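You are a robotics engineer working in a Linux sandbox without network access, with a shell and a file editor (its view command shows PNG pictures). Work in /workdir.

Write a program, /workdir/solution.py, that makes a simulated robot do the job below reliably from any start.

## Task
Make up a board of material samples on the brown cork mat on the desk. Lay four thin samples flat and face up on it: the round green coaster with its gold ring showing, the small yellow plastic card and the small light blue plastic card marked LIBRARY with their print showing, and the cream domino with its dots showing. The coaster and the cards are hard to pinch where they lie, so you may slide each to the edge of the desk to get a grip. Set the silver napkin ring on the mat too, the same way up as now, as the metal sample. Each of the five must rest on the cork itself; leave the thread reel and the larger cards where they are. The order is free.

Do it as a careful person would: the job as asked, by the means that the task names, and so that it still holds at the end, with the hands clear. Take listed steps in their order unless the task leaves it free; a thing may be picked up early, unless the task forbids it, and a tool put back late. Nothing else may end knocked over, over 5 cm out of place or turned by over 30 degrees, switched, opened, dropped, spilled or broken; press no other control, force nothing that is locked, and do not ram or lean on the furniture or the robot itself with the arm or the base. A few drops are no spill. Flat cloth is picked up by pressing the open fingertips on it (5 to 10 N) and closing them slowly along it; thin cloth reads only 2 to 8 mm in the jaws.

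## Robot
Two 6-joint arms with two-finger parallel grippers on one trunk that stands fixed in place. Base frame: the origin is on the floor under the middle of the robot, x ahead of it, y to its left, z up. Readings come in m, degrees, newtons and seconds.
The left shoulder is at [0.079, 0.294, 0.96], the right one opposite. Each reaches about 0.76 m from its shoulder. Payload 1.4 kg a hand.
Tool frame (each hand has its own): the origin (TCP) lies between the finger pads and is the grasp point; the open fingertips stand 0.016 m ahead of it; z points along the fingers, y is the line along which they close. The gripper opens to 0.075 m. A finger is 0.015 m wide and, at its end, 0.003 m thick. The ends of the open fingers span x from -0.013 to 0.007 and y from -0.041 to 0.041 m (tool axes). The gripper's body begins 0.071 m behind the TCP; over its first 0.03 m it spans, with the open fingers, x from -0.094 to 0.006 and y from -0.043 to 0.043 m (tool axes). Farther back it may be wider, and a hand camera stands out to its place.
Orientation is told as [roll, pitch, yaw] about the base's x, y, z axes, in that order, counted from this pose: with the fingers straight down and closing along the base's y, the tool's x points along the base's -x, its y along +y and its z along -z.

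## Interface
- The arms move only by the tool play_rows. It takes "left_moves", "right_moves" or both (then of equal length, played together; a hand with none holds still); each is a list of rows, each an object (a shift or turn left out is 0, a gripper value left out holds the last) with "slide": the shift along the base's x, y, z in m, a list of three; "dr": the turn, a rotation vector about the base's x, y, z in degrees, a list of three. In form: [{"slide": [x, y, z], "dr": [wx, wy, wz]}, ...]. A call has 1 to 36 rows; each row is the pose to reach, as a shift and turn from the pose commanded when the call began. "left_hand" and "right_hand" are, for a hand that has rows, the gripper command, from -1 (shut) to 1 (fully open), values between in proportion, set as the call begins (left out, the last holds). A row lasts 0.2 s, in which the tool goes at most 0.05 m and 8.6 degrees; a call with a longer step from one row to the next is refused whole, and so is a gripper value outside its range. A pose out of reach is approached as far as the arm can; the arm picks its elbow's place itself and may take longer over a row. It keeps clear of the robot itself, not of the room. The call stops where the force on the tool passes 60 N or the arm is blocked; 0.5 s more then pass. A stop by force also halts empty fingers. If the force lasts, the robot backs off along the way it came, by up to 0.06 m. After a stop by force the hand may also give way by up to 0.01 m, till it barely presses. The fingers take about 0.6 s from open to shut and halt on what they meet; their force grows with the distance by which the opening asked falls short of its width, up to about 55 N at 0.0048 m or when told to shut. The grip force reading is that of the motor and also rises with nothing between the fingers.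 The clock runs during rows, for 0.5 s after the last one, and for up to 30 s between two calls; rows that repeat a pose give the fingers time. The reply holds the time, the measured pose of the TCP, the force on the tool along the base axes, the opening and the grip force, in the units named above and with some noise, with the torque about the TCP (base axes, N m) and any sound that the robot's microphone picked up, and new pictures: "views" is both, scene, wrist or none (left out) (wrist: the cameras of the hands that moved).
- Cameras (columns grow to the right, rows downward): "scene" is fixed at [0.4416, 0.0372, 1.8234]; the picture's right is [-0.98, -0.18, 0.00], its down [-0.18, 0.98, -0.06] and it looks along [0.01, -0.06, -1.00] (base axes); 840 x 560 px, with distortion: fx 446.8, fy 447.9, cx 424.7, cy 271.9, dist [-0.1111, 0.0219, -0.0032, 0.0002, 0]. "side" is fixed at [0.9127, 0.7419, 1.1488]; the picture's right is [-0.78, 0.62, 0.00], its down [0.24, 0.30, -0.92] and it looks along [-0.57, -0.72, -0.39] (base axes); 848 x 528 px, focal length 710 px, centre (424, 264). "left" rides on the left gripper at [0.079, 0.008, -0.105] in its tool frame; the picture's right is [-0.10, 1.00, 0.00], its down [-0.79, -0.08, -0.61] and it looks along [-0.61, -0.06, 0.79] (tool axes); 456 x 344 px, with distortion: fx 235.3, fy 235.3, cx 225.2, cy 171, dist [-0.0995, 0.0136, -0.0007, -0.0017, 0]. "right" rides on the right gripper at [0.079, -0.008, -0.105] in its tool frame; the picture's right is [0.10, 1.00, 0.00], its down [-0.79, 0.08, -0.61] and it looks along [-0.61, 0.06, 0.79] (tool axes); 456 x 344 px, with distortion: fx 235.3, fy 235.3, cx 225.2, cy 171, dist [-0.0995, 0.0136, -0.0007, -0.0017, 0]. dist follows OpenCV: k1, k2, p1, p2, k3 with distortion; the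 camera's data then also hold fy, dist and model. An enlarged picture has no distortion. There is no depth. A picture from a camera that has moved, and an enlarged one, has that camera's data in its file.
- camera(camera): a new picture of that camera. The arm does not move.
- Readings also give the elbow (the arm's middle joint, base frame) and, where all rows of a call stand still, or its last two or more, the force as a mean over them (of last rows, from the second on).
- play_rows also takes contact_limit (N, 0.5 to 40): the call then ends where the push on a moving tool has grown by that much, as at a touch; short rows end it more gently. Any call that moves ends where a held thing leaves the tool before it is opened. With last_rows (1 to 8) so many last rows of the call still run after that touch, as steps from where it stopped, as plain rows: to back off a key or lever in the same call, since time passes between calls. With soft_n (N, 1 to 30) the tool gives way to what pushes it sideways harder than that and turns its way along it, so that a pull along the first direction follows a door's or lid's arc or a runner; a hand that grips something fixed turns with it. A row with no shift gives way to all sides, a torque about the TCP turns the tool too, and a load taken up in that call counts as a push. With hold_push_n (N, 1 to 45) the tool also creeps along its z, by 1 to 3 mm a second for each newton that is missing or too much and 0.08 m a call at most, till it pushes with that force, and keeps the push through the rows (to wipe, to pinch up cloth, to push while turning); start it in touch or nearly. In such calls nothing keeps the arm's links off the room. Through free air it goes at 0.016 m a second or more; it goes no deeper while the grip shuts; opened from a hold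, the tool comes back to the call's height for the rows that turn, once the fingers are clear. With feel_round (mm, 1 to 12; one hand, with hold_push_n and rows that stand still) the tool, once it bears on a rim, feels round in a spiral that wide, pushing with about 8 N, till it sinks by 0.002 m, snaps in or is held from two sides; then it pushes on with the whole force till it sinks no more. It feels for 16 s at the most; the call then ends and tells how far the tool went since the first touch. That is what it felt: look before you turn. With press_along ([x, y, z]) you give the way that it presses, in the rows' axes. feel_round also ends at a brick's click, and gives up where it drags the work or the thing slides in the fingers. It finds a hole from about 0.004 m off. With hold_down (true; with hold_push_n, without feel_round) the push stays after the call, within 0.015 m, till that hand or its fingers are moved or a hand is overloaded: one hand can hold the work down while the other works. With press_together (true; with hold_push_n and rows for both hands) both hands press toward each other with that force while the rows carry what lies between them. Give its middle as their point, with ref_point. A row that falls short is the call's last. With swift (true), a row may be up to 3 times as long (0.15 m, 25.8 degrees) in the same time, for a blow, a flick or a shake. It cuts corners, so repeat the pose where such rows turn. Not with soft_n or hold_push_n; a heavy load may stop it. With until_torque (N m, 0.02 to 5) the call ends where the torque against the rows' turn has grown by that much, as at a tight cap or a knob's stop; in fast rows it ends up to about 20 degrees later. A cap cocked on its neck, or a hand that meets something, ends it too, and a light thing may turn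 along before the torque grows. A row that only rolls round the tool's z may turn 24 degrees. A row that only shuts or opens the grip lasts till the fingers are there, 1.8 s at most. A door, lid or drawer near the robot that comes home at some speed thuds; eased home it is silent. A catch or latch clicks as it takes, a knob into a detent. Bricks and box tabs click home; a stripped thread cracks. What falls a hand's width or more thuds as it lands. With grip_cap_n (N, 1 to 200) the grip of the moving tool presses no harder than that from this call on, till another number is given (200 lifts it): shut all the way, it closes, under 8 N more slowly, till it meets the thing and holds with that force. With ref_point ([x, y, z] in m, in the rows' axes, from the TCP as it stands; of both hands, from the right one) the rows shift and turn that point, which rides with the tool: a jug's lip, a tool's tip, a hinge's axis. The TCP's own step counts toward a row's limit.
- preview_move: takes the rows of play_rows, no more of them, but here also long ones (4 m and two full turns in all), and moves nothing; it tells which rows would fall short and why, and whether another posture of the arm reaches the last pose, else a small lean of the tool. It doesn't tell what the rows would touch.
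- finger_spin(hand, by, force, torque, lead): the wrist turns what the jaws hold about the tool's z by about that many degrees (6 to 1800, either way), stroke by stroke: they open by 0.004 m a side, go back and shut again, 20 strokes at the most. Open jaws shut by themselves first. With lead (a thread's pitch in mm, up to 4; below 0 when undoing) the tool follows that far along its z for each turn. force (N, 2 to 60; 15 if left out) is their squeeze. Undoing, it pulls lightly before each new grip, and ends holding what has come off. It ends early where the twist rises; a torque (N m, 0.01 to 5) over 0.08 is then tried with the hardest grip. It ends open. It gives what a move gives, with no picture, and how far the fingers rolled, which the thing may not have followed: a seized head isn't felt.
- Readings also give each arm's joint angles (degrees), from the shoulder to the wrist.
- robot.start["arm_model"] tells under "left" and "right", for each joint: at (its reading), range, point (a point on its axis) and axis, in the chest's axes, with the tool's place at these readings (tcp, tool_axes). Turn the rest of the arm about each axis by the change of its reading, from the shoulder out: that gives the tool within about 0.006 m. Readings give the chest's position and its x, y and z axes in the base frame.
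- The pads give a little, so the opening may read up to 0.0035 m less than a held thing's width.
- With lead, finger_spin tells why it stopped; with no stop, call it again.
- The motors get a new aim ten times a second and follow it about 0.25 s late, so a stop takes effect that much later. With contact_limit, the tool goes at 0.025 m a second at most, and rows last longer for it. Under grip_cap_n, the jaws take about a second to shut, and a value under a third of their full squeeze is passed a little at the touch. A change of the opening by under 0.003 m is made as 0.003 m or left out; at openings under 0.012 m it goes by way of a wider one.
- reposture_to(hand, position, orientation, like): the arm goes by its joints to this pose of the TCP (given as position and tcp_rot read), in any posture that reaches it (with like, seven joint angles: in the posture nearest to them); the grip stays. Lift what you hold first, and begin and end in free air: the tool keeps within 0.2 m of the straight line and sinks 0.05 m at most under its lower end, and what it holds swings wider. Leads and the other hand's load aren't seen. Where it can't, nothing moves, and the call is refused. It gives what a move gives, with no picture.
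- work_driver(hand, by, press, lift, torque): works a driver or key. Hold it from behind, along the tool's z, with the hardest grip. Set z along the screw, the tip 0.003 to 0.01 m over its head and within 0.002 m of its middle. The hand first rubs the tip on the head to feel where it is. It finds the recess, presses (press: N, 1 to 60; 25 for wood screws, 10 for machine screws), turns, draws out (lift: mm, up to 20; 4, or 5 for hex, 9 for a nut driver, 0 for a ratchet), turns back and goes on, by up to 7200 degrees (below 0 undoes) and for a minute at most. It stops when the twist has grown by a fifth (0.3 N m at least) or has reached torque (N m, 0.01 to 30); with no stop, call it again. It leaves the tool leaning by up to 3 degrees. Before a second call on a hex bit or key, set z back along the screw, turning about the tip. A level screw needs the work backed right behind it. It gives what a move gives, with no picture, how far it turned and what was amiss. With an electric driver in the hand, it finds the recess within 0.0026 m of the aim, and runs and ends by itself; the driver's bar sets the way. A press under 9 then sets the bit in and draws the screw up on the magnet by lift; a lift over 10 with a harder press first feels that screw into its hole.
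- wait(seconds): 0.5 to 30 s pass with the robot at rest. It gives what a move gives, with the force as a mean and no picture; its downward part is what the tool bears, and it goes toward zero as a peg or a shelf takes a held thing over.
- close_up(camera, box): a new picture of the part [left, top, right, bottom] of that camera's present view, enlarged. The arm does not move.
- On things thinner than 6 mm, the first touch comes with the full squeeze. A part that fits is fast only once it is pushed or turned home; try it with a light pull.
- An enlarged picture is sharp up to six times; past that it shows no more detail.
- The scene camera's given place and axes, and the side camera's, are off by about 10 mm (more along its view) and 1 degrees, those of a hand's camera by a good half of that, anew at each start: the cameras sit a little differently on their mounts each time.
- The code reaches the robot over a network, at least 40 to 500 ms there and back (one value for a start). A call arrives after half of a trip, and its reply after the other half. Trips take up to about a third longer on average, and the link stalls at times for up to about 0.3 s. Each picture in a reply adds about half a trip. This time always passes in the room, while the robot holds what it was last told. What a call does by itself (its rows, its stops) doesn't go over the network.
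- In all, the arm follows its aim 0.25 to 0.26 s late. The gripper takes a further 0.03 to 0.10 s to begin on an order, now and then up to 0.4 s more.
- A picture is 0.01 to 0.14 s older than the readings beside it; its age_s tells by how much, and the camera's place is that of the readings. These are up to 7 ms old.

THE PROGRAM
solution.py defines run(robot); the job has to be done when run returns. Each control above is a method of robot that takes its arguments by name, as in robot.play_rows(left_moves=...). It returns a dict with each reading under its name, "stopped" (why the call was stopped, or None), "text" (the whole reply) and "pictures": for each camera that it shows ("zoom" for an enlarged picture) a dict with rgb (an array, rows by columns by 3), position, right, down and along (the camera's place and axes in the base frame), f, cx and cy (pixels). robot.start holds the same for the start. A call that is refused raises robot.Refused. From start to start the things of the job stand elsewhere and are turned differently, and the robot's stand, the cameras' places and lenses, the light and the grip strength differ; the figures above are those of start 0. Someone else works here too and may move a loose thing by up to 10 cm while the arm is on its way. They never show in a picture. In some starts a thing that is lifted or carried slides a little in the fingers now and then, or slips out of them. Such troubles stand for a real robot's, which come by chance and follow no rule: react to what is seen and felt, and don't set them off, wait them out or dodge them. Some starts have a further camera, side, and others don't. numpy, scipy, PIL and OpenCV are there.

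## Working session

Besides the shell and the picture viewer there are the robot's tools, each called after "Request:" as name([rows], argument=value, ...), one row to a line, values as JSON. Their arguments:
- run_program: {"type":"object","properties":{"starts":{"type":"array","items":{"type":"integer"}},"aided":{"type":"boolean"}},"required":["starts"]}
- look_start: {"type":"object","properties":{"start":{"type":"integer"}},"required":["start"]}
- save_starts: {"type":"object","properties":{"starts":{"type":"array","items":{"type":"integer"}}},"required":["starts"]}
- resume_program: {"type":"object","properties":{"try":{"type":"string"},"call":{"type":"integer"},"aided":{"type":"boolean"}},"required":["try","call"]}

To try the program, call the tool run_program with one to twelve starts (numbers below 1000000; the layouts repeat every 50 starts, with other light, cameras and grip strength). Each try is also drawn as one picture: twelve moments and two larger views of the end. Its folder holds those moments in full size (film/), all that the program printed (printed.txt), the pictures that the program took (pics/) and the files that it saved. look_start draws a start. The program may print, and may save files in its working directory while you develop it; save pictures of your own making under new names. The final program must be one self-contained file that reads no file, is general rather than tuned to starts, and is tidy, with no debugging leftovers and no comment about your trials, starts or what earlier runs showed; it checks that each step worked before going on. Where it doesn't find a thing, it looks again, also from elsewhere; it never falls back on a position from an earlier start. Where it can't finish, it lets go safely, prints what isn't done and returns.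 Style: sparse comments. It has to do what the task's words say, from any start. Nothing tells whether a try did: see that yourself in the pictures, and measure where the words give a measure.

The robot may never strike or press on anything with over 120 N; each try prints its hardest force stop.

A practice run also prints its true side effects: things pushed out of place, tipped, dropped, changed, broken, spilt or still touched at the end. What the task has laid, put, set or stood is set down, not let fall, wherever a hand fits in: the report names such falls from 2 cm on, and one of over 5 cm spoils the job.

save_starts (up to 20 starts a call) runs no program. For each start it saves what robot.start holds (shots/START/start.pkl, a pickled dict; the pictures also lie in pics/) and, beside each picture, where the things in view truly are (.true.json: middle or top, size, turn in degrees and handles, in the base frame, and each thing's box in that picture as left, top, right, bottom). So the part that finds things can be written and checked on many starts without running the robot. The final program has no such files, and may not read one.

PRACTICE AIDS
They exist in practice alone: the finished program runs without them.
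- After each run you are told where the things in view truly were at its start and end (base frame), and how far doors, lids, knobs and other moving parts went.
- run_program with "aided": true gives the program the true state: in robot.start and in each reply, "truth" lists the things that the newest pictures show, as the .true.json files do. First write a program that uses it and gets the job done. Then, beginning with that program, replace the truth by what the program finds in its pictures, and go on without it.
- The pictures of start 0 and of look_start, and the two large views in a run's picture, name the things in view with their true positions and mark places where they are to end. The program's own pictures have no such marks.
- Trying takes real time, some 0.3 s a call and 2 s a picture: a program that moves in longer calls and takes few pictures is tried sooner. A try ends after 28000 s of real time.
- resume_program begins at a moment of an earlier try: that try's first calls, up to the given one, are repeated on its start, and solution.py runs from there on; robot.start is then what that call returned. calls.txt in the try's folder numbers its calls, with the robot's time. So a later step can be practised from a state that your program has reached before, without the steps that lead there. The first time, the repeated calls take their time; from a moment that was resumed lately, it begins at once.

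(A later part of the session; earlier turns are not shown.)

```bash
cd /workdir && cat src/p2_arm.py src/p3_desk.py
```

```text
# ---------------------------------------------------------------- the arms

OPEN = 0.075
TIP = np.array([0.003, 0.0, 0.0135])
STIFFNESS = np.array([80, 80, 80, 10, 10, 10])  # of the joints, N m per radian
FRICTION = np.array([[0.19, 0.02, 0.16, 0.14, 0.31, 0.19], [0, 0.078, 0.04, 0.16, 0, 0]]) * DEG  # lag, and per N m
DROOP = np.array([0, 0.14, 0.09, 0, 0, 0]) * DEG
PLATE = np.array([0.158, 0.431, 0.027])  # half the size of the plate that the arms stand on
FINGERS_DOWN = np.diag([-1.0, 1.0, -1.0])
FINGERS_AHEAD = np.array([[0.0, 0, 1], [0, 1, 0], [-1, 0, 0]])


def spin(axis, angle):
    c, s = np.cos(angle), np.sin(angle)
    i, j = (axis + 1) % 3, (axis + 2) % 3
    matrix = np.zeros(np.shape(angle) + (3, 3))
    matrix[..., axis, axis] = 1
    matrix[..., i, i], matrix[..., i, j], matrix[..., j, i], matrix[..., j, j] = c, -s, s, c
    return matrix


def attitude(yaw, pitch, roll=0.0):
    """Tool axes for fingers heading to yaw and pitched down; unrolled, the jaws close sideways."""
    return spin(2, yaw) @ spin(1, pitch) @ spin(0, roll) @ FINGERS_AHEAD


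def forward(axes):
    level = axes[..., 2] * [1, 1, 0]
    return level / (norm(level)[..., None] + 1e-9)


def point(xy, z):
    xy = np.asarray(xy, float)
    return np.concatenate([xy, np.zeros_like(xy[..., :1])], -1) + np.multiply.outer(z, UP)


def hand_points(opening):
    """Points on the fingers and on the rest of the hand, in tool axes from between the fingertips."""
    fingers = []
    for depth, back, thick in ((0, 0.005, 0.003), (0.012, 0.017, 0.005), (0.025, 0.03, 0.008), (0.035, 0.04, 0.011),
                               (0.045, 0.05, 0.015), (0.055, 0.062, 0.018), (0.065, 0.078, 0.021), (0.075, 0.095, 0.025)):
        for x in np.linspace(0.006, -back, 2 + int(back / 0.012)):
            fingers += [(x, side * (opening / 2 + t), -depth) for side in (-1, 1) for t in (0, thick)]
    body = list(itertools.product(np.linspace(-0.095, 0.006, 5), np.linspace(-0.043, 0.043, 5), (-0.087, -0.115)))
    body += [(x - 0.045, y, z) for x, y in 0.036 * heading(np.arange(8) * 45 * DEG) for z in (-0.15, -0.19, -0.22)]
    body += list(itertools.product((0.064, 0.098), (-0.022, 0.022), (-0.113, -0.145)))
    return np.array(fingers), np.array(body)


def weight_torques(q):
    levers = np.cos(np.cumsum(q[..., 1:4], -1)) * [7.5, 4.6, 1.4]
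    torques = np.zeros_like(q)
    torques[..., 1:4] = np.cumsum(levers[..., ::-1], -1)[..., ::-1]
    return torques


class Chain:
    """Closed-form kinematics of the fingertips; the joints are azimuth, three pitches, wrist yaw and roll."""

    def __init__(self, start, side):
        model, frame = start["arm_model"][side], np.array(start["chest axes"])
        points = start["chest position"] + np.array(model["point"] + [model["tcp"]]) @ frame
        axes = np.array(model["axis"]) @ frame
        tool = (np.array(model["tool_axes"]) @ frame).T
        wrist = points[5] + axes[5] * ((points[6] - points[5]) @ axes[5])
        outward = np.cross(axes[1], UP)
        links = np.diff([points[1], points[3], points[4], wrist], axis=0)
        self.base = np.r_[points[0][:2], points[1][2]]
        self.neck = (points[1] - points[0]) @ outward
        self.lengths = norm(links)
        self.hand = (points[7] - wrist) @ tool + TIP
        bends = np.diff(np.arctan2(-links[:, 2], links @ outward), prepend=0)
        ranges = np.array(model["range"]) * DEG
        pitches = ranges[[1, 3, 4]] + (bends - np.array(model["at"])[[1, 3, 4]] * DEG)[:, None]
        self.limits = np.vstack([[-2, 2], pitches, ranges[5:] - ranges[5:].mean(1, keepdims=True)])
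        self.limits[2, 0] = 8 * DEG

    def forward(self, q):
        pitches = np.cumsum(q[..., 1:4], -1)
        radius, drop = self.neck + np.cos(pitches) @ self.lengths, np.sin(pitches) @ self.lengths
        axes = spin(2, q[..., 0]) @ spin(1, pitches[..., 2]) @ attitude(q[..., 4], 0.0, q[..., 5])
        return self.base + point(heading(q[..., 0]) * radius[..., None], -drop) + axes @ self.hand, axes

    def inverse(self, tip, axes):
        wrist = tip - axes @ self.hand - self.base
        azimuth = np.arctan2(wrist[..., 1], wrist[..., 0])
        m = spin(2, -azimuth) @ axes @ FINGERS_AHEAD.T
        pitch = np.arctan2(-m[..., 2, 0], m[..., 0, 0])
        yaw, roll = np.arcsin(np.clip(m[..., 1, 0], -1, 1)), np.arctan2(-m[..., 1, 2], m[..., 1, 1])
        upper, fore, link = self.lengths
        r, drop = norm(wrist[..., :2]) - self.neck - link * np.cos(pitch), -wrist[..., 2] - link * np.sin(pitch)
        elbow = np.arccos(np.clip((r * r + drop * drop - upper ** 2 - fore ** 2) / (2 * upper * fore), -1, 1))
        shoulder = np.arctan2(drop, r) - np.arctan2(fore * np.sin(elbow), upper + fore * np.cos(elbow))
        return np.stack([azimuth, shoulder, elbow, pitch - shoulder - elbow, yaw, roll], -1)

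    def slack(self, q):
        """The angle left to the nearest joint limit, or less where the hand nears the robot's body."""
        pitches = np.cumsum(q[..., 1:4], -1)
        radii, drops = (np.cumsum(part(pitches) * self.lengths, -1) for part in (np.cos, np.sin))
        wrist = self.base + point(heading(q[..., :1]) * (self.neck + radii[..., 1:, None]), -drops[..., 1:])
        tip, axes = self.forward(q)
        hand = tip[..., None, :] + [[-0.045, 0, -0.1], [0.081, 0, -0.136]] @ axes.swapaxes(-1, -2)
        beyond = abs(np.concatenate([wrist, hand], -2) - (self.base[2] - 0.135) * UP) - PLATE
        room = (norm(np.maximum(beyond, 0)) - [0.051, 0.037, 0.055, 0.024]).min(-1)
        room = np.minimum(room, norm(hand[..., 1, :2] - self.base[:2]) - 0.064)
        return np.minimum(np.minimum(q - self.limits[:, 0], self.limits[:, 1] - q).min(-1), 8 * (room - 0.003))


class Registration:
    """Where an arm and its camera truly are on the map.

    The values are base shift and tilt, joint offsets, sag, backlash, and the camera's skew and shift.
    A smooth warp takes up what they don't explain.
    """

    MEAN = np.r_[np.zeros(11), np.array([0.03, 0.03, 0.33, 0.14, 0.03, 0, 0, 0.05, 0.03]) * DEG, np.zeros(6)]
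    SPREAD = np.r_[[0.025] * 3, np.array([0.5, 0.6, 1.2, 0.8, 0.8, 3, 2, 3, 0.05, 0.05, 0.15]
                                         + [0.035] * 6 + [0.5] * 3) * DEG, [0.008] * 3]

    def __init__(self, chain, mount):
        self.chain, self.mount = chain, mount
        self.forget()

    def forget(self):
        self.values, self.fixes = self.MEAN.copy(), []
        self.knots = self.pulls = np.zeros((0, 3))

    @staticmethod
    def joint_error(values, q, way):
        error = values[5:11] - values[14:20] * way + np.zeros_like(q)
        error[..., 1:4] += values[11:14] * weight_torques(q)[..., 1:4]
        return error

    def nearness(self, tip):
        return np.exp(-0.5 * (norm(tip[..., None, :] - self.knots) / 0.15) ** 2)

    def unwarped(self, q, way, values):
        tip, axes = self.chain.forward(q + self.joint_error(values, q, way))
        tilt = rot([values[3], values[4], 0])
        return self.chain.base + values[:3] + (tip - self.chain.base) @ tilt.T, tilt @ axes

    def pose(self, q, way=0.0):
        tip, axes = self.unwarped(q, way, self.values)
        return tip + self.nearness(tip + self.nearness(tip) @ self.pulls) @ self.pulls, axes

    def joints(self, tip, axes):
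        tilt = rot([self.values[3], self.values[4], 0])
        tip = tip - self.nearness(tip) @ self.pulls - self.values[:3]
        q = self.chain.inverse(self.chain.base + (tip - self.chain.base) @ tilt, tilt.T @ axes)
        read = q - self.joint_error(self.values, q, 0.0)
        read[..., 2] *= q[..., 2] > 0
        return read

    def camera(self, tip, axes, values=None):
        skew, shift = (self.values if values is None else values)[20:].reshape(2, 3)
        axes = axes @ rot(skew)
        return tip + axes @ (self.mount[0] + shift), axes @ self.mount[1]

    def learn(self, q, way, origin, axes, covariance):
        """Refits to one more measured camera pose, with as much warp and camera shift as there is evidence of."""
        self.fixes.append((q, way, origin, axes, covariance))
        qs, ways, origins, frames, noise = map(np.array, zip(*self.fixes))
        ahead = -(self.mount[0] + self.values[23:]) @ self.mount[1]
        self.knots = origins + frames @ ahead

        def errors(values):
            origin, axes = self.camera(*self.unwarped(qs, ways, values), values)
            return np.hstack([self.knots - origin - axes @ ahead, rotvec(frames @ axes.swapaxes(1, 2))]).ravel()

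        def solve(warp, shift):
            freedom = np.r_[np.ones(23), [shift] * 3] ** 2
            field = warp ** 2 * np.kron(self.nearness(self.knots), np.diag([1, 1, 1, 0, 0, 0]))
            scatter = np.tile(np.diag([0.0006 + 0.1 * warp] * 3 + [0.003] * 3) ** 2, (len(qs), 1, 1))
            scatter[-1] /= 4
            doubt = np.ones(len(qs))
            for _ in range(4):
                loose = (noise + scatter) * doubt[:, None, None]
                total = freedom * slopes @ slopes.T + field + block_diag(*loose)
                weights = np.linalg.solve(total, error).reshape(-1, 6)
                doubt[:-1] = (1 + doubt * np.einsum("ni,nij,nj->n", weights, loose, weights) / 20)[:-1]
            surprise = error @ weights.ravel() + np.linalg.slogdet(total)[1]
            return surprise, freedom * (weights.ravel() @ slopes), warp ** 2 * weights[:, :3]

        for _ in range(2):
            error = errors(self.values)
            slopes = np.column_stack([error - errors(self.values + step) for step in np.diag(self.SPREAD) / 100]) * 100
            error += slopes @ ((self.values - self.MEAN) / self.SPREAD)
            fits = itertools.starmap(solve, itertools.product((0.0003, 0.002, 0.006), (0.08, 1)))
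            _, scaled, self.pulls = min(fits, key=lambda fit: fit[0])
            self.values = self.MEAN + scaled * self.SPREAD


class Arm:
    """Moves one hand in map coordinates, allowing for the friction in its joints."""

    def __init__(self, robot, side):
        self.robot, self.side, self.outward = robot, side, 1 if side == "left" else -1
        self.chain = Chain(robot.start, side)
        self.way, self.push, self.idle_squeeze = np.zeros(6), np.zeros(3), np.inf
        self.mounted, self.registered, self.barred = False, False, []
        self.read(robot.start)
        self.aim = self.q.copy()
        tip, axes = self.chain.forward(self.q)
        view = View.of(robot.start["pictures"][side])
        self.model = Registration(self.chain, [(view.origin - tip) @ axes, axes.T @ view.axes])
        self.rest = self.chain.inverse(self.chain.base + [0.17, 0.2 * self.outward, -0.03],
                                       attitude(45 * DEG * self.outward, 80 * DEG))

    def read(self, reply):
        axes = Rotation.from_euler("xyz", reply[self.side + "_tcp_rot"], degrees=True).as_matrix() @ FINGERS_DOWN
        self.q = self.chain.inverse(reply[self.side + "_position"] + axes @ TIP, axes)
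        self.opening, self.squeeze = reply[self.side + "_gripper_width"], reply[self.side + "_grasp_force"]

    @property
    def pose(self):
        return self.model.pose(self.q, self.way)

    def away(self, xy):
        return norm(xy[..., :2] - self.chain.base[:2] - self.model.values[:2])

    def slack(self, tip, axes):
        """As the chain's, but none near postures that the arm has failed to reach."""
        q = self.model.joints(tip, axes)
        return np.min([self.chain.slack(q)] + [norm(q - barred) - 6 * DEG for barred in self.barred], 0)

    def play(self, path, opening=None, push=np.zeros(3)):
        """Follows joint targets while the fingertips push with a force."""
        aims, last, way = [self.aim], self.q, self.way
        for q in path:
            way = np.clip(way + (q - last) / (0.12 * DEG), -1, 1)
            aim = q - DROOP + way * (self.model.values[14:20] + FRICTION[0] + FRICTION[1] * abs(weight_torques(q)))
            self.push += np.clip(push - self.push, -1.5, 1.5) if push.any() else -self.push
            levers = (self.chain.forward(q + 1e-4 * np.eye(6))[0] - self.chain.forward(q)[0]) / 1e-4
            aim += levers @ self.push / STIFFNESS
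            aim = np.clip(aim, self.chain.limits[:, 0] + 0.5 * DEG, self.chain.limits[:, 1] - 0.5 * DEG)
            tips, axes = self.chain.forward(np.array([aims[-1], aim]))
            parts = 1 + int(max(norm(tips[1] - tips[0]) / 0.043, norm(rotvec(axes[1] @ axes[0].T)) / (8 * DEG)))
            aims += list(np.linspace(aims[-1], aim, parts + 1)[1:])
            last = q
        for first in range(1, len(aims), 36):
            self.send(np.array(aims[first:first + 36]), opening)
        self.way = way

    def send(self, aims, opening):
        tips, axes = self.chain.forward(np.vstack([self.aim, aims]))
        tcp = tips - axes @ TIP
        shifts, turns = (tcp[1:] - tcp[0]).round(6), (rotvec(axes[1:] @ axes[0].T) / DEG).round(4)
        order = {self.side + "_moves": [{"slide": a.tolist(), "dr": b.tolist()} for a, b in zip(shifts, turns)]}
        if opening is not None:
            order[self.side + "_hand"] = float(np.clip(2 * opening / OPEN - 1, -1, 1))
        self.sent = np.vstack([self.aim, aims])  #D
        reply = self.robot.play_rows(**order)
        self.read(reply)
        trace_reply(self, reply)  #D
        self.aim = aims[-1]
        if reply["stopped"] or "out of reach" in reply["text"]:
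            self.aim, self.way = self.q.copy(), np.zeros(6)
            if "left the tool" in reply["text"]:
                raise Slipped(f"something slipped from the {self.side} hand")
            self.barred.append(aims[-1])
            raise Setback(f"the {self.side} arm stopped short: {reply['stopped'] or 'out of reach'}")

    def eased(self, path_at, step):
        """Joint targets along a path of 0..1 that start and end slowly, about step apart at the fastest."""
        tips, axes = self.model.pose(path_at(np.linspace(0, 1, 21)))
        turns = norm(rotvec(axes[1:] @ axes[:-1].swapaxes(1, 2)))
        count = 2 + int(1.5 * np.maximum(norm(np.diff(tips, axis=0)), 0.3 * turns).sum() / step)
        return path_at((1 - np.cos(np.linspace(0, np.pi, count + 1)[1:])) / 2)

    def straight(self, start, end):
        turn = rotvec(end[1] @ start[1].T)
        return lambda s: self.model.joints(start[0] + np.outer(s, end[0] - start[0]),
                                           Rotation.from_rotvec(np.outer(s, turn)).as_matrix() @ start[1])

    def line(self, tip, axes, step=0.012, start=None, **options):
        self.play(self.eased(self.straight(start or self.pose, (tip, axes)), step), **options)

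    def reach(self, tip, axes, within=0.002, **options):
        """A straight move through free air, corrected till the readings agree."""
        self.line(tip, axes, **options)
        aim = tip
        for _ in range(3):
            miss = self.pose[0] - tip
            trace("  miss", miss * 1000, level=2)  #D
            if norm(miss) < within:
                break
            aim = aim - 0.5 * miss
            self.play([self.model.joints(aim, axes)])
        trace("  reached", self.pose[0], "miss", (self.pose[0] - tip) * 1000)  #D

    def grip(self, opening):
        self.send(np.tile(self.aim, (4, 1)), opening)

    def view(self, height=None):
        """A picture from the hand camera; height is that of the fingertips where they bear on something."""
        tip, axes = self.pose
        camera = self.model.camera(tip if height is None else point(tip[:2], height), axes)
        return View.of(self.robot.camera(camera=self.side)["pictures"][self.side], camera)

    def find_mount(self):
        """Places the hand camera against the open fingertips that it sees; False if they don't stand out."""
        corners = np.array([[0.0045, side * (self.opening / 2 + 0.0013), -0.0004] for side in (-1, 1)])
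        whole = View.of(self.robot.start["pictures"][self.side], self.model.mount)
        u, v = whole.pixel(corners[:, :2], corners[:, 2]).mean(0).astype(int).tolist()
        picture = self.robot.close_up(camera=self.side, box=[u - 112, v - 84, u + 112, v + 84])["pictures"]["zoom"]
        view = View.of(picture, self.model.mount)
        bright = blur(view.rgb.max(2), 0.7)
        black, white = np.percentile(bright, [4, 85])
        dark = morph(bright < black + 0.4 * (white - black), cv2.MORPH_OPEN, 3)
        half, ends = dark.shape[1] // 2, []
        for left in (0, half):
            _, labels, stats, _ = cv2.connectedComponentsWithStats(dark[:, left:left + half])
            rooted = [k for k in np.unique(labels[-1]) if k]
            if not rooted:
                return False
            rows, columns = np.nonzero(labels == max(rooted, key=lambda k: stats[k, cv2.CC_STAT_AREA]))
            if not 3 < (rows == rows.min() + 8).sum() < 22:
                return False
            ends.append([left + columns[rows < rows.min() + 2].mean(), rows.min() - 1])
        seen = view.rays(ends)[:, :2]

        def residuals(origin):
            d = (corners - origin) @ view.axes
            return (d[:, :2] / d[:, 2:] - seen).ravel()

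        fit = least_squares(residuals, view.origin)
        trace("mount", self.side, (fit.x - view.origin) * 1000, abs(fit.fun).max())  #D
        if abs(fit.fun).max() > 0.008 or norm(fit.x - view.origin) > 0.025:
            return False
        self.model.mount[0] = fit.x
        return True


# ---------------------------------------------------------------- the desk

class Desk:
    """The map: the front edge, the things of the job and the clutter, as the scene camera last saw them."""

    def __init__(self, robot):
        self.robot = robot
        view = View.of(robot.start["pictures"]["scene"])
        self.camera = view.origin, view.axes
        self.things, self.outlines = {}, {}
        self.whole = self.top = self.clutter = self.inward = self.offset = None

    def depth(self, xy):
        return xy[..., :2] @ self.inward - self.offset

    def height_at(self, xy):
        on_mat = "mat" in self.things and distance("mat", self.things["mat"], xy[:2]) < 0
        return DESK + SIZE["mat"][2] * on_mat

    def foot(self, kind):
        return DESK if kind == "mat" else self.height_at(self.things[kind])

    def enlarged(self, xy, reach):
        """A close-up that shows at least reach round a map point."""
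        centre, half = self.box(xy, reach)
        box = np.r_[centre - half, centre + half].round().astype(int).tolist()
        picture = self.robot.close_up(camera="scene", box=box)["pictures"]["zoom"]
        return View.of(picture, self.camera, self.whole.white)

    def box(self, xy, reach):
        size = np.array(self.whole.rgb.shape[1::-1])
        half = size / size[1] * reach * self.whole.matrix[0, 0] / (self.camera[0][2] - DESK)
        return np.clip(self.whole.pixel(xy), half, size - half), half

    def tiles(self, depth):
        """Close-ups that together cover the desk up to a depth."""
        xy = grid(np.array([0.55, 0.0]), 0.26 + depth, 0.03)
        xy = xy[(-0.03 < self.depth(xy)) & (self.depth(xy) < depth) & self.whole.shows(self.whole.pixel(xy), 15)]
        centres, half = self.box(xy, 0.21)
        covers = (abs(self.whole.pixel(xy) - centres[:, None]) < 0.95 * half).all(-1)
        missing, views = covers.any(0), []
        while missing.any():
            outermost = np.flatnonzero(missing)[xy[missing, 1].argmin()]
            best = ((covers & missing).sum(1) * covers[:, outermost]).argmax()
            views.append(self.enlarged(xy[best], 0.21))
            missing &= ~covers[best]
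        return views

    def survey(self, depth=0.28):
        self.whole = View.of(self.robot.camera(camera="scene")["pictures"]["scene"], self.camera)
        first = self.clutter is None
        if first:
            self.locate_edge(from_above([self.whole]))
        views = [self.whole] + self.tiles(depth)
        self.top = from_above(views)
        for leeway in (0.05, 0.005) if first else ():
            self.locate(self.top, OUTLINED, leeway)
            self.level(views)
            self.locate_edge(self.top)
        self.locate(self.top, SIZE)
        self.locate_clutter()
        trace_survey(self)  #D

    def locate_edge(self, top):
        edge = find_edge(top)
        if edge is None:
            raise Setback("the desk's edge isn't to be seen")
        self.inward, self.offset = edge

    def level(self, views):
        """Corrects the scene camera's tilt and height so that the known shapes come out right."""
        kinds = [kind for kind in OUTLINED if kind in self.things]
        if not kinds:
            raise Setback("neither the mat nor a flat sample is to be seen")
        origin, axes = self.camera

        def residuals(v):
            camera = origin + v[2] * UP, rot([v[0], v[1], 0]) @ self.top.axes
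            misfits = [self.outlines[kind].misfit(v[3 * i + 3:3 * i + 6], self.foot(kind), *camera)
                       for i, kind in enumerate(kinds)]
            return np.concatenate(misfits + [v[:3] / [0.04, 0.04, 0.1]])

        v = robust_fit(residuals, np.concatenate([np.zeros(3)] + [self.things[kind] for kind in kinds])).x
        trace("level", v[:2] / DEG, v[2])  #D
        self.camera = origin + v[2] * UP, rot([v[0], v[1], 0]) @ axes
        for view in views:
            view.origin, view.axes = self.camera
        self.top = from_above(views)

    def find(self, top, kind, leeway):
        def on_desk(xy):
            return 0 < self.depth(xy) < 0.38

        if kind == "domino":
            return find_domino(top, self.height_at)
        if kind == "ring":
            return find_ring(top, self.height_at, on_desk)
        if kind == "reel":
            return find_reel(top, on_desk)
        found = find_outlined(top, kind, (lambda xy: DESK) if kind == "mat" else self.height_at, self.depth, leeway)
        if found is None:
            return None
        self.outlines[kind] = found[1]
        return found[0]

    def locate(self, top, kinds, leeway=0.001):
        for kind in kinds:
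            self.things[kind] = self.find(top, kind, leeway)
            if self.things[kind] is None:
                del self.things[kind]

    def locate_clutter(self):
        """The distance to whatever else is dark or colourful on the desk, as the scene camera sees it."""
        light, red, yellow = self.top.tones
        mask = morph((light < -0.6) | (np.hypot(red, yellow) > 0.3), cv2.MORPH_OPEN, 7)
        corners = np.array([[0.02, -1], [0.02, 1], [-1, 1], [-1, -1]]) + [self.offset, 0]
        front = corners @ [self.inward, turned(self.inward, np.pi / 2)]
        known = np.zeros_like(mask)
        cv2.fillPoly(known, [self.top.pixel(front).astype(np.int32)], 1)
        for kind, pose in self.things.items():
            uv = np.vstack([self.top.pixel(rim(kind, pose), self.foot(kind) + z) for z in (0, SIZE[kind][2])])
            cv2.fillConvexPoly(known, cv2.convexHull(uv.astype(np.int32)), 1)
        mask &= (morph(known, cv2.MORPH_DILATE, 11) == 0) & morph(self.top.rgb.any(2), cv2.MORPH_CLOSE, 31)
        self.clutter = cv2.distanceTransform(1 - morph(mask, cv2.MORPH_OPEN, 5), cv2.DIST_L2, 3) * MAP_RES

    def room_to_clutter(self, points):
        uv = np.clip(self.top.pixel(points[..., :2], np.minimum(points[..., 2], DESK + 0.05)), 0,
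                     np.array(self.clutter.shape[::-1]) - 1).astype(int)
        return np.maximum(self.clutter[uv[..., 1], uv[..., 0]] - 0.004, points[..., 2] - DESK - 0.052)

    def room_to_things(self, points, skip=()):
        room = self.room_to_clutter(points)
        for kind, pose in self.things.items():
            if kind not in skip:
                above = points[..., 2] - self.foot(kind) - SIZE[kind][2]
                room = np.minimum(room, np.maximum(distance(kind, pose, points[..., :2]), above))
        return room

    def room_to_desk(self, points):
        above = points[..., 2] - DESK
        return np.minimum(np.maximum(-self.depth(points), above), above + 0.05)

    def room(self, tip, axes, opening, skip=()):
        """The hand's least distance from everything but the skipped things and the desk at the fingertips."""
        fingers, body = (tip[..., None, :] + part @ axes.swapaxes(-1, -2) for part in hand_points(opening))
        shanks = fingers[..., hand_points(opening)[0][:, 2] < -0.05, :]
        return np.min([self.room_to_things(fingers, skip).min(-1), self.room_to_desk(shanks).min(-1),
                       self.room_to_things(body).min(-1), self.room_to_desk(body).min(-1)], 0)

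    def spread(self, tip, axes, hold):
        """The opening that leaves the fingers most room between a thing and its neighbours."""
        sides = (0.015, 0.012, 0.009, 0.006)
        rooms = [min(side, self.room(tip, axes, hold.width + 2 * side, (hold.kind, "mat")) + 0.004) for side in sides]
        return hold.width + 2 * sides[np.argmax(rooms)]

    def sight(self, arm, sure=False):
        """Registers the arm by the outlines in its camera, and returns that camera's view.

        A large correction is accepted only if the map is sure to be up to date.
        """
        (tip, axes), view = arm.pose, arm.view()
        spread = np.repeat([0.03, 0.08] if sure else [0.006, 0.015], 3)
        outlines = [outline_near(view, kind, self.things[kind], 0.008 + 2 * spread[0], self.depth)
                    for kind in OUTLINED if kind in self.things and self.lies_level(kind)]
        outlines = [outline for outline in outlines if outline]
        if not outlines:
            trace("sight: nothing")  #D
            return view

        def camera(v):
            return arm.model.camera(tip + v[:3], rot(v[3:]) @ axes)

        def misfits(v):
            return [outline.misfit(self.things[outline.kind], self.foot(outline.kind), *camera(v)) for outline in outlines]

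        fit = robust_fit(lambda v: np.concatenate(misfits(v)), np.zeros(6), spread)
        trace("sight", arm.side, [(o.kind, o.count, round(float((abs(e) < 1).mean()), 2)) for o, e in zip(outlines, misfits(fit.x))], fit.x[:3] * 1000, fit.x[3:] / DEG)  #D
        trace_sight(self, arm, outlines, fit, tip, axes)  #D
        if (abs(fit.fun) < 1).mean() > 0.7 and (abs(fit.x) < 2 * spread).all():
            arm.model.learn(arm.q, arm.way, *camera(fit.x), np.linalg.inv(fit.jac.T @ fit.jac + np.eye(6)))
            view.origin, view.axes = arm.model.camera(*arm.pose)
        return view

    def follow(self, view, kind):
        """A thing's pose as a view shows it near where the map has it, or None."""
        pose, z = self.things[kind], self.foot(kind)
        if kind == "ring":
            score, _, seen = fit_ring(view, pose[:2], z)
            trace("ring score", score)  #D
            seen = seen if score > 0.6 else None
        elif kind == "domino":
            seen = follow_domino(view, pose, z)
        else:
            seen = follow_outlined(view, kind, pose, z, self.depth)
        trace("there?", kind, None if seen is None else (seen - pose)[:2] * 1000)  #D
        return seen

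    def agrees(self, kind, seen):
        return seen is not None and moved_by(kind, self.things[kind], seen) < 0.007

    def neighbours(self, kind, within):
        return [other for other, pose in self.things.items()
                if other not in (kind, "mat") and gaps(kind, self.things[kind], other, pose) < within]

    def on_cork(self, kind, margin=-0.001):
        """Whether a thing lies on the mat and overlaps no other."""
        return ({kind, "mat"} <= self.things.keys() and border(kind, self.things[kind], self.things["mat"]) > margin
                and not self.neighbours(kind, margin))

    def lies_level(self, kind):
        if kind == "mat" or "mat" not in self.things or self.on_cork(kind):
            return True
        return gaps(kind, self.things[kind], "mat", self.things["mat"]) > -0.002 and not self.neighbours(kind, -0.002)
```

```bash
cd /workdir && cat src/p4_plan.py
```

```text
# ---------------------------------------------------------------- planning

SLACK = 4 * DEG
TOUCH = 30 * DEG  # a pinched thing's slope when its far side meets the mat
LOOSE = 0.03  # the opening that lets a pinched thing slide off the under finger
SKID = 0.006  # how far it runs on as it does
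RUN_UP = 0.007  # how far behind a thing the fingertips come down to draw it along
REACH = {"coaster": 0.72, "yellow card": 0.71, "blue card": 0.71, "domino": 0.655, "ring": 0.655}


def combinations(*ranges):
    return [axis.ravel() for axis in np.meshgrid(*ranges, indexing="ij")]


def approach(tip, axes, height=0.05):
    return tip + height * UP - 0.6 * height * axes[..., 2] * [1, 1, 0], axes


def grasp_height(kind, pitch):
    """The fingertips' height over the foot of a thing that is held by its sides."""
    return (0.006 if kind == "ring" else 0.0) + 0.005 * np.cos(pitch)


def inset(desk, kind):
    """How far inside the edge the middle of an overhanging thing is to stay."""
    return 0.38 * extent(kind, desk.things[kind], np.arctan2(desk.inward[1], desk.inward[0]))


def edge_places(desk, kind, step):
    """Poses in which a thing overhangs the edge, the nearest first."""
    pose = desk.things[kind]
    nearest = pose[:2] - (desk.depth(pose) - inset(desk, kind)) * desk.inward
    asides = sorted(np.arange(-0.24, 0.241, step), key=abs)
    return point(nearest + np.outer(asides, turned(desk.inward, np.pi / 2)), pose[2])


@dataclass
class Hold:
    """How a hand stands to a thing: fingertips at offset and heading at turn in the thing's own axes."""
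    kind: str
    offset: np.ndarray
    turn: float
    pitch: float
    roll: float
    score: float
    opening: float = 0.0

    def at(self, pose, z, pitch=None):
        return (point(pose[..., :2] + turned(self.offset, pose[..., 2]), z),
                attitude(pose[..., 2] + self.turn, self.pitch if pitch is None else pitch, self.roll))

    def underside(self):
        """The held thing's lower rim, in tool axes from the fingertips."""
        flat = self.kind in FLAT
        tip, axes = self.at(np.zeros(3), SIZE[self.kind][2] / 2 if flat else grasp_height(self.kind, self.pitch),
                            0.0 if flat else self.pitch)
        return (point(rim(self.kind, count=64), 0.0) - tip) @ axes

    @property
    def ahead(self):
        """How far a pinched thing stands out beyond the fingertips."""
        return self.underside()[:, 2].max()

    @property
    def bite(self):
        """How far a pinched thing reaches into the jaws."""
        edge = self.underside()
        return -edge[(edge[:, 0] < 0.009) & (edge[:, 0] > edge[:, 2] - 0.008), 2].min(initial=0)

    @property
    def width(self):
        return SIZE[self.kind][2] if self.kind in FLAT else 2 * extent(self.kind, np.zeros(3), self.turn + np.pi / 2)

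    def touching(self, pose, level):
        """The hand's pose when the held thing first meets a surface."""
        if self.kind not in FLAT:
            return self.at(pose, level + grasp_height(self.kind, self.pitch))
        tip, axes = self.at(pose, level + self.ahead * np.sin(TOUCH) + self.width / 2 * np.cos(TOUCH), TOUCH)
        return tip + (self.ahead * (1 - np.cos(TOUCH)) + self.width / 2 * np.sin(TOUCH) - SKID) * forward(axes), axes

    def releasing(self, pose, level, pitch, withdrawn=False):
        """The hand's pose with the under fingertip just off the surface, beneath a thing's near side or behind it."""
        tip, axes = self.at(pose, level + (0.009 if withdrawn else 0.007), pitch)
        tip += (LOOSE / 2 + 0.003) * axes[..., 1] * np.sign(axes[..., 2:, 1])
        return tip - (SKID + (self.bite + 0.012 if withdrawn else self.bite / 2)) * forward(axes), axes

    def stations(self, pose, pitch):
        """The hand's poses as it sets the thing down on the mat."""
        top = DESK + SIZE["mat"][2]
        releases = [self.releasing(pose, top, pitch, withdrawn) for withdrawn in (False, True) if self.kind in FLAT]
        return [self.touching(pose, top)] + releases


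def best_clear(score, room_of, wanted, least, batch=120):
    """The index and worth of the best candidate once the room round it counts too; None if all are too tight."""
    order = np.argsort(-score)[:np.isfinite(score).sum()]
    best = None
    for first in range(0, len(order), batch):
        some = order[first:first + batch]
        if best and best[1] >= score[some[0]]:
            break
        room = room_of(some)
        worth = np.where(room > least, score[some] - np.maximum(1 - room / wanted, 0), -np.inf)
        if worth.max() > (best[1] if best else -np.inf):
            best = some[worth.argmax()], worth.max()
    return best


def strain(arm, tip, axes):
    """A cost for a stretched elbow and a rolled wrist."""
    q = arm.model.joints(tip, axes)
    return 3 * np.maximum(1 - q[..., 2] / (55 * DEG), 0) ** 2 + abs(q[..., 5]) / 4


def plan_pinch(desk, arm, kind, pose):
    """The best way to take a thing that overhangs the edge by its faces."""
    across = np.arctan2(desk.inward[1], desk.inward[0])
    yaw, pitch, roll, aside = combinations(across + np.arange(-56, 57, 8) * DEG, np.arange(10, 41, 5) * DEG,
                                           [-np.pi / 2, np.pi / 2], np.arange(-0.04, 0.041, 0.005))
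    axes, level = attitude(yaw, pitch, roll), attitude(yaw, 0.0, roll)[:, :2].swapaxes(1, 2)
    face = hand_points(0)[0]
    face = face[face[:, 1] == 0]
    standoff = 0.0035 + (face[face[:, 2] > -0.03] @ axes[:, :2].swapaxes(1, 2) @ desk.inward).max(1)
    xy = pose[:2] - np.outer(desk.depth(pose) + standoff, desk.inward) + np.outer(aside, turned(desk.inward, np.pi / 2))
    pad = np.column_stack(combinations(np.linspace(-0.009, 0.007, 5), [0], np.linspace(-0.022, 0, 8)))
    overlap = np.clip(0.3 - distance(kind, pose, xy[:, None] + pad @ level) / 0.004, 0, 1).mean(1)
    lever = turned(pose[:2] - xy, -yaw)
    tips = point(xy, DESK - 0.003)
    behind = tips - 0.05 * forward(axes)
    slack = np.min([arm.slack(tip, axes) for tip in (tips, behind, behind + 0.08 * UP, tips + 0.06 * UP)], 0)
    score = overlap - abs(lever[:, 1]) / 0.08 - pitch / (80 * DEG)
    score[(slack < SLACK) | (overlap < 0.35)] = -np.inf
    lane = np.linspace(behind, tips, 3)
    best = best_clear(score, lambda i: desk.room(lane[:, i], axes[i], 0.042, (kind,)).min(0), 0.015, 0.003)
    if best is None:
        return None
    i, worth = best
    return Hold(kind, turned(xy[i] - pose[:2], -pose[2]), yaw[i] - pose[2], pitch[i], roll[i], worth)


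def plan_grasp(desk, arm, kind, pose, turns, steepest):
    """The best way to take the domino or the ring by its sides."""
    turn, pitch, back = combinations(turns, np.arange(44, steepest + 1, 2) * DEG,
                                     [0] if kind in ROUND else [-0.008, 0, 0.008])
    width = 2 * extent(kind, np.zeros(3), turn + np.pi / 2)
    lead = 0.012 * np.cos(pitch) if kind in ROUND else 0.004 * np.cos(pitch) - back * (width < 0.03)
    offset = lead[:, None] * heading(turn)
    tips = point(pose[:2] + turned(offset, pose[2]), desk.height_at(pose) + grasp_height(kind, pitch))
    axes = attitude(pose[2] + turn, pitch)
    slack = np.minimum(arm.slack(tips, axes), arm.slack(*approach(tips, axes, 0.07)))
    score = -abs(pitch - 62 * DEG) / (40 * DEG) - width / 0.1 - strain(arm, tips, axes) - abs(back) / 0.08
    score[slack < SLACK] = -np.inf
    skip = (kind, "mat") if desk.height_at(pose) > DESK else (kind,)
    best = best_clear(score, lambda some: np.array([desk.room(tips[i], axes[i], width[i] + 0.018, skip) for i in some]),
                      0.014, 0.001)
    return best and Hold(kind, offset[best[0]], turn[best[0]], pitch[best[0]], 0.0, best[1])


def plan_holds(desk, arm, kind, pose):
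    """Ways to pick a thing up; with flatter fingers it can be set down farther out."""
    if kind in FLAT:
        holds = [plan_pinch(desk, arm, kind, pose)]
    else:
        turns = np.arange(0, 360, 6 if kind in ROUND else 90).reshape(4, -1) * DEG
        holds = [plan_grasp(desk, arm, kind, pose, quarter, steepest) for quarter in turns for steepest in (44, 52, 90)]
    return list({hold.score: hold for hold in holds if hold}.values())


def along(stops, step):
    return np.vstack([np.linspace(a, b, 2 + int(norm(b - a) / step)) for a, b in zip(stops, stops[1:])])


def path_gap(desk, kind, stops, skip=()):
    """The least gap to other things on a slide through stops, forgiving those that are tight at its start."""
    poses = along(stops, 0.006)
    lines = [gaps(kind, poses, other, pose) for other, pose in desk.things.items() if other not in (kind, *skip)]
    lines.append(desk.room_to_clutter(point(rim(kind, poses[:, None]), DESK)).min(1))
    return min((line + np.maximum(0.012 - line[0] - 0.25 * norm(poses - poses[0]), 0)).min() for line in lines)


def plan_press(desk, arm, kind, stops):
    """How the shut fingertips can bear on a thing all along a slide through stops."""
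    pose = stops[0]
    yaw, pitch, roll = combinations(np.arange(-90, 91, 10) * DEG, np.arange(30, 91, 5) * DEG, [-np.pi / 2, 0, np.pi / 2])
    axes = attitude(yaw, pitch, roll)
    supported = desk.things["mat"][:2] - pose[:2] if desk.height_at(stops[-1]) > DESK else desk.inward
    spot = 0.012 * (kind in FLAT) * supported / max(norm(supported), 0.05)
    heel = np.where(roll == 0, 0.004 * np.minimum(3 * np.cos(pitch), 1), 0.018 * np.cos(pitch) ** 2)
    lead = spot + heel[:, None] * heading(yaw)
    tips = point(along(stops, 0.03)[:, None, :2] + lead, desk.height_at(pose) + SIZE[kind][2])
    slack = np.minimum(arm.slack(tips - 0.01 * UP, axes), arm.slack(*approach(tips, axes))).min(0)
    score = -abs(pitch - 70 * DEG) / (50 * DEG) - abs(roll) / 3 - strain(arm, tips, axes).max(0)
    score[slack < SLACK] = -np.inf
    best = best_clear(score, lambda i: desk.room(tips[:, i], axes[i], 0, (kind, "mat")).min(0), 0.015, -0.001, 30)
    if best is None:
        return None
    i, worth = best
    return Hold(kind, turned(lead[i], -pose[2]), yaw[i] - pose[2], pitch[i], roll[i], worth)


def plan_rake(desk, arm, kind, stops):
    """How the parted fingertips can stand on the desk behind a thing, to draw it to the next stop."""
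    pose, (dx, dy, _) = stops[0], stops[1] - stops[0]
    course = np.arctan2(dy, dx)
    edge = rim(kind, pose, 48)
    inward = np.stack([distance(kind, pose, edge - d) - distance(kind, pose, edge + d) for d in 0.002 * np.eye(2)], -1)
    skew = np.arctan2(*turned(inward, -course).T[::-1])
    aside = turned(edge - pose[:2], -course)[:, 1]
    behind = abs(skew) < 62 * DEG
    i, j, pitch = combinations(np.flatnonzero(behind & (aside > 0.008)), np.flatnonzero(behind & (aside < -0.008)),
                               np.arange(40, 81, 5) * DEG)
    yaw, opening = np.arctan2(*(edge[i] - edge[j]).T[::-1]) + np.pi / 2, norm(edge[i] - edge[j])
    lead = (edge[i] + edge[j]) / 2 - pose[:2] + (0.003 + SIZE[kind][2] / np.tan(pitch))[:, None] * heading(yaw)
    tips = point(along([pose[:2] - RUN_UP * heading(course), stops[1][:2]], 0.03)[:, None] + lead, DESK)
    axes = attitude(yaw, pitch)
    slack = np.minimum(arm.slack(tips - 0.01 * UP, axes), arm.slack(*approach(tips, axes))).min(0)
    askew = np.maximum(np.minimum(skew[i], skew[j]), -np.maximum(skew[i], skew[j]))
    score = (np.minimum(np.minimum(aside[i], -aside[j]), 0.02) / 0.02 - opening / 0.1 + np.cos(yaw - course + np.pi)
             - np.maximum(askew, 0) / (25 * DEG) - abs(pitch - 70 * DEG) / (70 * DEG) - strain(arm, tips, axes).max(0))
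    score[(slack < SLACK) | (askew > 25 * DEG) | (opening > 0.06)] = -np.inf
    best = best_clear(score, lambda some: np.array([desk.room(tips[:, k], axes[k], opening[k], (kind,)).min()
                                                    for k in some]), 0.012, 0.002, 30)
    if best is None:
        return None
    k, worth = best
    return Hold(kind, turned(lead[k], -pose[2]), yaw[k] - pose[2], pitch[k], 0.0, worth, opening[k])


def plan_slide_to_edge(desk, arm, kind, ways, least):
    """The stops of the best slide to a place where the thing can be pinched, and the first hold that the ways give."""
    pose = desk.things[kind]
    best, plan = least, None
    for end in edge_places(desk, kind, 0.015):
        if 0.85 - norm(end - pose) / 0.6 < best:
            break
        routes = [[pose, end]]
        if path_gap(desk, kind, routes[0]) < 0.008:
            routes += [[pose, np.r_[xy, pose[2]], end] for xy in grid((pose + end)[:2] / 2, 0.09, 0.03)
                       if desk.depth(xy) > 0.03]
        rooms = np.array([path_gap(desk, kind, stops) for stops in routes])
        worth = [-norm(np.diff(stops, axis=0)).sum() / 0.6 - 0.1 * (len(stops) - 2) for stops in routes]
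        worth = np.where(rooms > 0.003, worth - np.maximum(1 - rooms / 0.012, 0), -np.inf)
        if worth.max() + 0.85 <= best:
            continue
        pinch = plan_pinch(desk, arm, kind, end)
        if pinch and worth.max() + pinch.score > best:
            stops = routes[worth.argmax()]
            hold = next(filter(None, (way(desk, arm, kind, stops) for way in ways)), None)
            if hold:
                best, plan = worth.max() + pinch.score, (stops[:2] if hold.opening else stops, hold)
    return plan


def plan_stroke(desk, start, now, goal):
    """The direction and length of a slide's next stroke: short near the goal and near the desk's edge."""
    course = np.arctan2(*(goal - start)[1::-1])
    left, aside = turned(goal - now, -course)
    way = heading(course + np.clip(np.arctan2(aside, left), -25 * DEG, 25 * DEG))
    outward = -way @ desk.inward
    if outward > 0.15:
        left = min(left, (desk.depth(now) - min(desk.depth(goal), 0.02)) / outward)
    longest = min(left - 0.008, (desk.depth(now) - 0.02) / max(outward, 0.3))
    return point(way, 0.0), np.clip(longest, min(left, 0.02), 0.07)


def plan_shift(desk, arm, kind, ends, suits=lambda end: True, skip=()):
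    """The stops and the press of a straight slide to the first of some ends that will do."""
    for end in ends:
        stops = [desk.things[kind], end]
        press = path_gap(desk, kind, stops, skip) > 0.002 and suits(end) and plan_press(desk, arm, kind, stops)
        if press:
            return stops, press
    return None


def plan_nudge(desk, arm, kind):
    """A slide that brings a thing which lies partly on the cork wholly onto it."""
    pose = desk.things[kind]
    ends = point(grid(pose[:2], 0.15, 0.004), pose[2])
    room = np.min([border(kind, ends, other) if name == "mat" else gaps(kind, ends, name, other)
                   for name, other in desk.things.items() if name != kind], 0)
    order = np.argsort(0.05 * norm(ends - pose) - np.minimum(room, 0.012))
    return plan_shift(desk, arm, kind, ends[order][room[order] > 0.003][:300:3], skip=("mat",))


def plan_anchor(desk, arm, stops):
    """A pose in which the shut fingertips hold the mat down, well aside from the other hand's slide."""
    mat = desk.things["mat"]
    x, y, pitch = combinations(np.linspace(-0.118, 0.118, 21), np.linspace(-0.083, 0.083, 15), [50 * DEG, 70 * DEG])
    tips = point(mat[:2] + turned(np.column_stack([x, y]), mat[2]), DESK + SIZE["mat"][2] + 0.004 * np.cos(pitch))
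    axes = attitude(np.arctan2(*(tips - arm.chain.base).T[1::-1]), pitch)
    aside = ((tips[:, 1:2] - np.array(stops)[:, 1]) * arm.outward).min(1)
    score = np.where((aside > 0.1) & (arm.slack(tips, axes) > SLACK), aside / 0.1 - strain(arm, tips, axes), -np.inf)
    best = best_clear(score, lambda i: desk.room(tips[i], axes[i], 0, ("mat",)), 0.012, 0.003)
    return best and (tips[best[0]], axes[best[0]])


def plan_fetch(desk, arm, kind):
    """A slide that brings the domino to where it can be grasped."""
    pose = desk.things[kind]
    ends = point(grid(pose[:2], 0.12, 0.03), pose[2])
    ends = ends[(desk.depth(ends) > 0.06) & (norm(ends - pose) > 0.02) & (arm.away(ends) < 0.64)]
    ends = ends[gaps(kind, ends, "mat", desk.things["mat"]) > 0.01]
    return plan_shift(desk, arm, kind, ends[np.argsort(norm(ends - pose))], lambda end: plan_holds(desk, arm, kind, end))


def crowding(room):
    return np.exp(-np.maximum(room, -0.03) / 0.006)


def free_places(desk, kind, yaws, skip):
    """Poses on the cork that are clear of all but the skipped things, and how crowded each is."""
    mat = desk.things["mat"]
    x, y, yaw = combinations(np.linspace(-0.108, 0.108, 37), np.linspace(-0.072, 0.072, 25), yaws)
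    poses = point(mat[:2] + turned(np.column_stack([x, y]), mat[2]), yaw)
    rooms = [border(kind, poses, mat) + 0.001, desk.depth(poses) - extent(kind, poses, 0.0) + 0.015]
    rooms += [gaps(kind, poses, other, pose) for other, pose in desk.things.items() if other not in ("mat", kind, *skip)]
    keep = np.min(rooms, 0) > 0.003
    return poses[keep], crowding(np.array(rooms)).sum(0)[keep]


def reachable_places(desk, arm, hold, step, skip=()):
    """The free places at which an arm can set a held thing down, with their costs and the hand's pitches."""
    flat = hold.kind in FLAT
    poses, cost = free_places(desk, hold.kind, np.arange(-90, 91, step) * DEG - hold.turn, skip)
    pitches = np.zeros(len(poses))
    for pitch in np.array([44, 49, 54]) * DEG if flat else [hold.pitch]:
        slack = [arm.slack(tips + lift * UP, axes) for tips, axes in hold.stations(poses, pitch) for lift in (0, 0.03)]
        pitches[np.min(slack, 0) > SLACK + 3 * DEG] = pitch
    cost += flat * (54 * DEG - pitches) + 0.1 * strain(arm, *hold.stations(poses, 54 * DEG)[flat])
    return poses[pitches > 0], cost[pitches > 0], pitches[pitches > 0]


def foreseen_places(desk, arm, kind, skip):
    """The places that a thing which comes later is likely to have, with their costs."""
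    if kind in FLAT and kind not in ROUND and kind in desk.things:
        pinches = [(plan_pinch(desk, arm, kind, end), norm(end - desk.things[kind]))
                   for end in edge_places(desk, kind, 0.06)]
        pinch, _ = max(pinches, key=lambda entry: entry[0].score - entry[1] / 0.6 if entry[0] else -np.inf)
        if pinch:
            return reachable_places(desk, arm, pinch, 12, skip)[:2]
    poses, cost = free_places(desk, kind, desk.things["mat"][2] + np.array([0] if kind in ROUND else [0, np.pi / 2]), skip)
    return poses, cost + crowding(REACH[kind] + 0.005 - arm.away(poses))


def plan_place(desk, arm, hold, yaw, later):
    """The pose on the mat that leaves most room all round, also for the later things; the hand's pitch; its worth."""
    def costs(kind, layout):
        return options[kind][1] + sum(pressure(kind, other, i) for other, i in layout.items() if other != kind)

    @lru_cache(None)
    def pressure(kind, other, i):
        return crowding(gaps(kind, options[kind][0], other, options[other][0][i]))

    def room(some):
        return np.min([desk.room(tips, axes, LOOSE if hold.kind in FLAT else hold.width + 0.012, (hold.kind, "mat"))
                       for tips, axes in hold.stations(poses[some], pitches[some])], 0)

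    poses, cost, pitches = reachable_places(desk, arm, hold, 7.5)
    if not len(poses):
        return None
    options = {kind: foreseen_places(desk, other, kind, (hold.kind, *later)) for kind, other in later.items()}
    options = {kind: option for kind, option in options.items() if len(option[0])}
    options[hold.kind] = poses, cost + 0.03 * np.arccos(np.cos(poses[:, 2] - yaw))
    random, layouts = np.random.default_rng(0), []
    for _ in range(1 + 12 * len(later)):
        layout = {kind: random.integers(len(option[0])) for kind, option in options.items()}
        for kind in 4 * list(random.permutation(list(options))):
            layout[kind] = costs(kind, layout).argmin()
        layouts.append((sum(costs(kind, layout)[i] + options[kind][1][i] for kind, i in layout.items()), layout))
    total, layout = min(layouts, key=lambda entry: entry[0])
    best = best_clear(-2 * costs(hold.kind, layout), room, 0.006, -0.001)
    trace("layout", total / 2, best, {k: options[k][0][i].round(3) for k, i in layout.items()}, level=2)  #D
    if best is None:
        return None
    i, worth = best
    return poses[i], pitches[i], worth + 2 * costs(hold.kind, layout).min() - total


def plan_delivery(desk, arm, kind, later):
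    """The hold and the place that go best together."""
    pose = desk.things[kind]
    plans = [(hold, plan_place(desk, arm, hold, pose[2], later)) for hold in plan_holds(desk, arm, kind, pose)]
    return max((plan for plan in plans if plan[1]), key=lambda plan: plan[0].score + plan[1][2], default=None)


def plan_put_back(desk, arm, hold):
    """The nearest pose in which the held thing would lie level and free."""
    tip, axes = arm.pose
    level = axes @ attitude(0.0, np.arcsin(-axes[2, 2]), hold.roll).T
    yaw = np.arctan2(level[1, 0], level[0, 0]) - hold.turn
    here = tip[:2] - turned(hold.offset, yaw)
    poses = point(grid(here, 0.15, 0.01), yaw)
    rooms = [desk.depth(poses) - 0.05, 0.1 * arm.slack(*hold.touching(poses, DESK)),
             desk.room_to_clutter(point(poses[:, :2], DESK)) - SIZE[hold.kind][0] / 2,
             desk.room(*hold.touching(poses, DESK), hold.width + 0.02, ("mat",))]
    for other, pose in desk.things.items():
        gap = gaps(hold.kind, poses, other, pose)
        rooms.append(np.maximum(gap, border(hold.kind, poses, pose)) if other == "mat" else gap)
    return poses[(np.minimum(np.min(rooms, 0), 0.01) - 0.05 * norm(poses[:, :2] - here)).argmax()]


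def plan_carry(desk, arm, hold, tip, axes):
    """Joint targets that keep a held thing low and over the desk, and clear of what is in the way."""
    start, frame = arm.pose
    turn = rotvec(axes @ frame.T)
    bend = abs(arm.model.joints(tip, axes) - arm.q)[3:5].max()
    count = 4 + int(max(norm(tip - start), 0.2 * norm(turn), 0.6 * bend) / 0.014)
    s = (1 - np.cos(np.linspace(0, np.pi, count)))[:, None] / 2
    frames = Rotation.from_rotvec(s * turn).as_matrix() @ frame
    load = hold.underside()[::2]
    load = np.vstack([load, (load[::2] + load.mean(0)) / 2]) @ frames.swapaxes(1, 2)
    lifts = np.r_[np.arange(0, 0.02, 0.004), np.arange(0.02, 0.09, 0.01)]
    best, plan = np.inf, None
    for bulge in grid(np.zeros(2), 0.6, 0.3) * norm(tip - start):
        tips = start + s * (tip - start) + 2 * s * (1 - s) * point(bulge, 0.0)
        raised = tips + lifts[:, None, None] * UP
        under = raised[:, :, None] + load
        room = np.minimum(desk.room_to_things(under), under[..., 2] - DESK).min(-1)
        clear = np.minimum(room, desk.room(raised, frames, hold.width)) > 0.012
        lift = lifts[np.minimum((~clear).sum(0), len(lifts) - 1)]
        lift = (lift - 0.7 * np.maximum(norm(tips[:, None] - tips) - 0.02, 0)).max(1)
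        path = arm.model.joints(tips + np.outer(lift, UP), frames)
        brink = np.clip(1 - desk.depth(under[0].mean(1)) / 0.05, 0, 2)
        over = desk.room_to_things(point(under[0, ..., :2], DESK), ("mat",)).min(1) < 0
        cost = (norm(np.diff(tips, axis=0)) * (1 + lift / 0.01 + 8 * brink + 2 * over)[1:]).sum()
        if arm.chain.slack(path).min() > 1.5 * DEG and cost < best:
            best, plan = cost, np.vstack([path[:1], path])
    if plan is None:
        raise Setback(f"there is no way to carry the {hold.kind}")
    return plan
```

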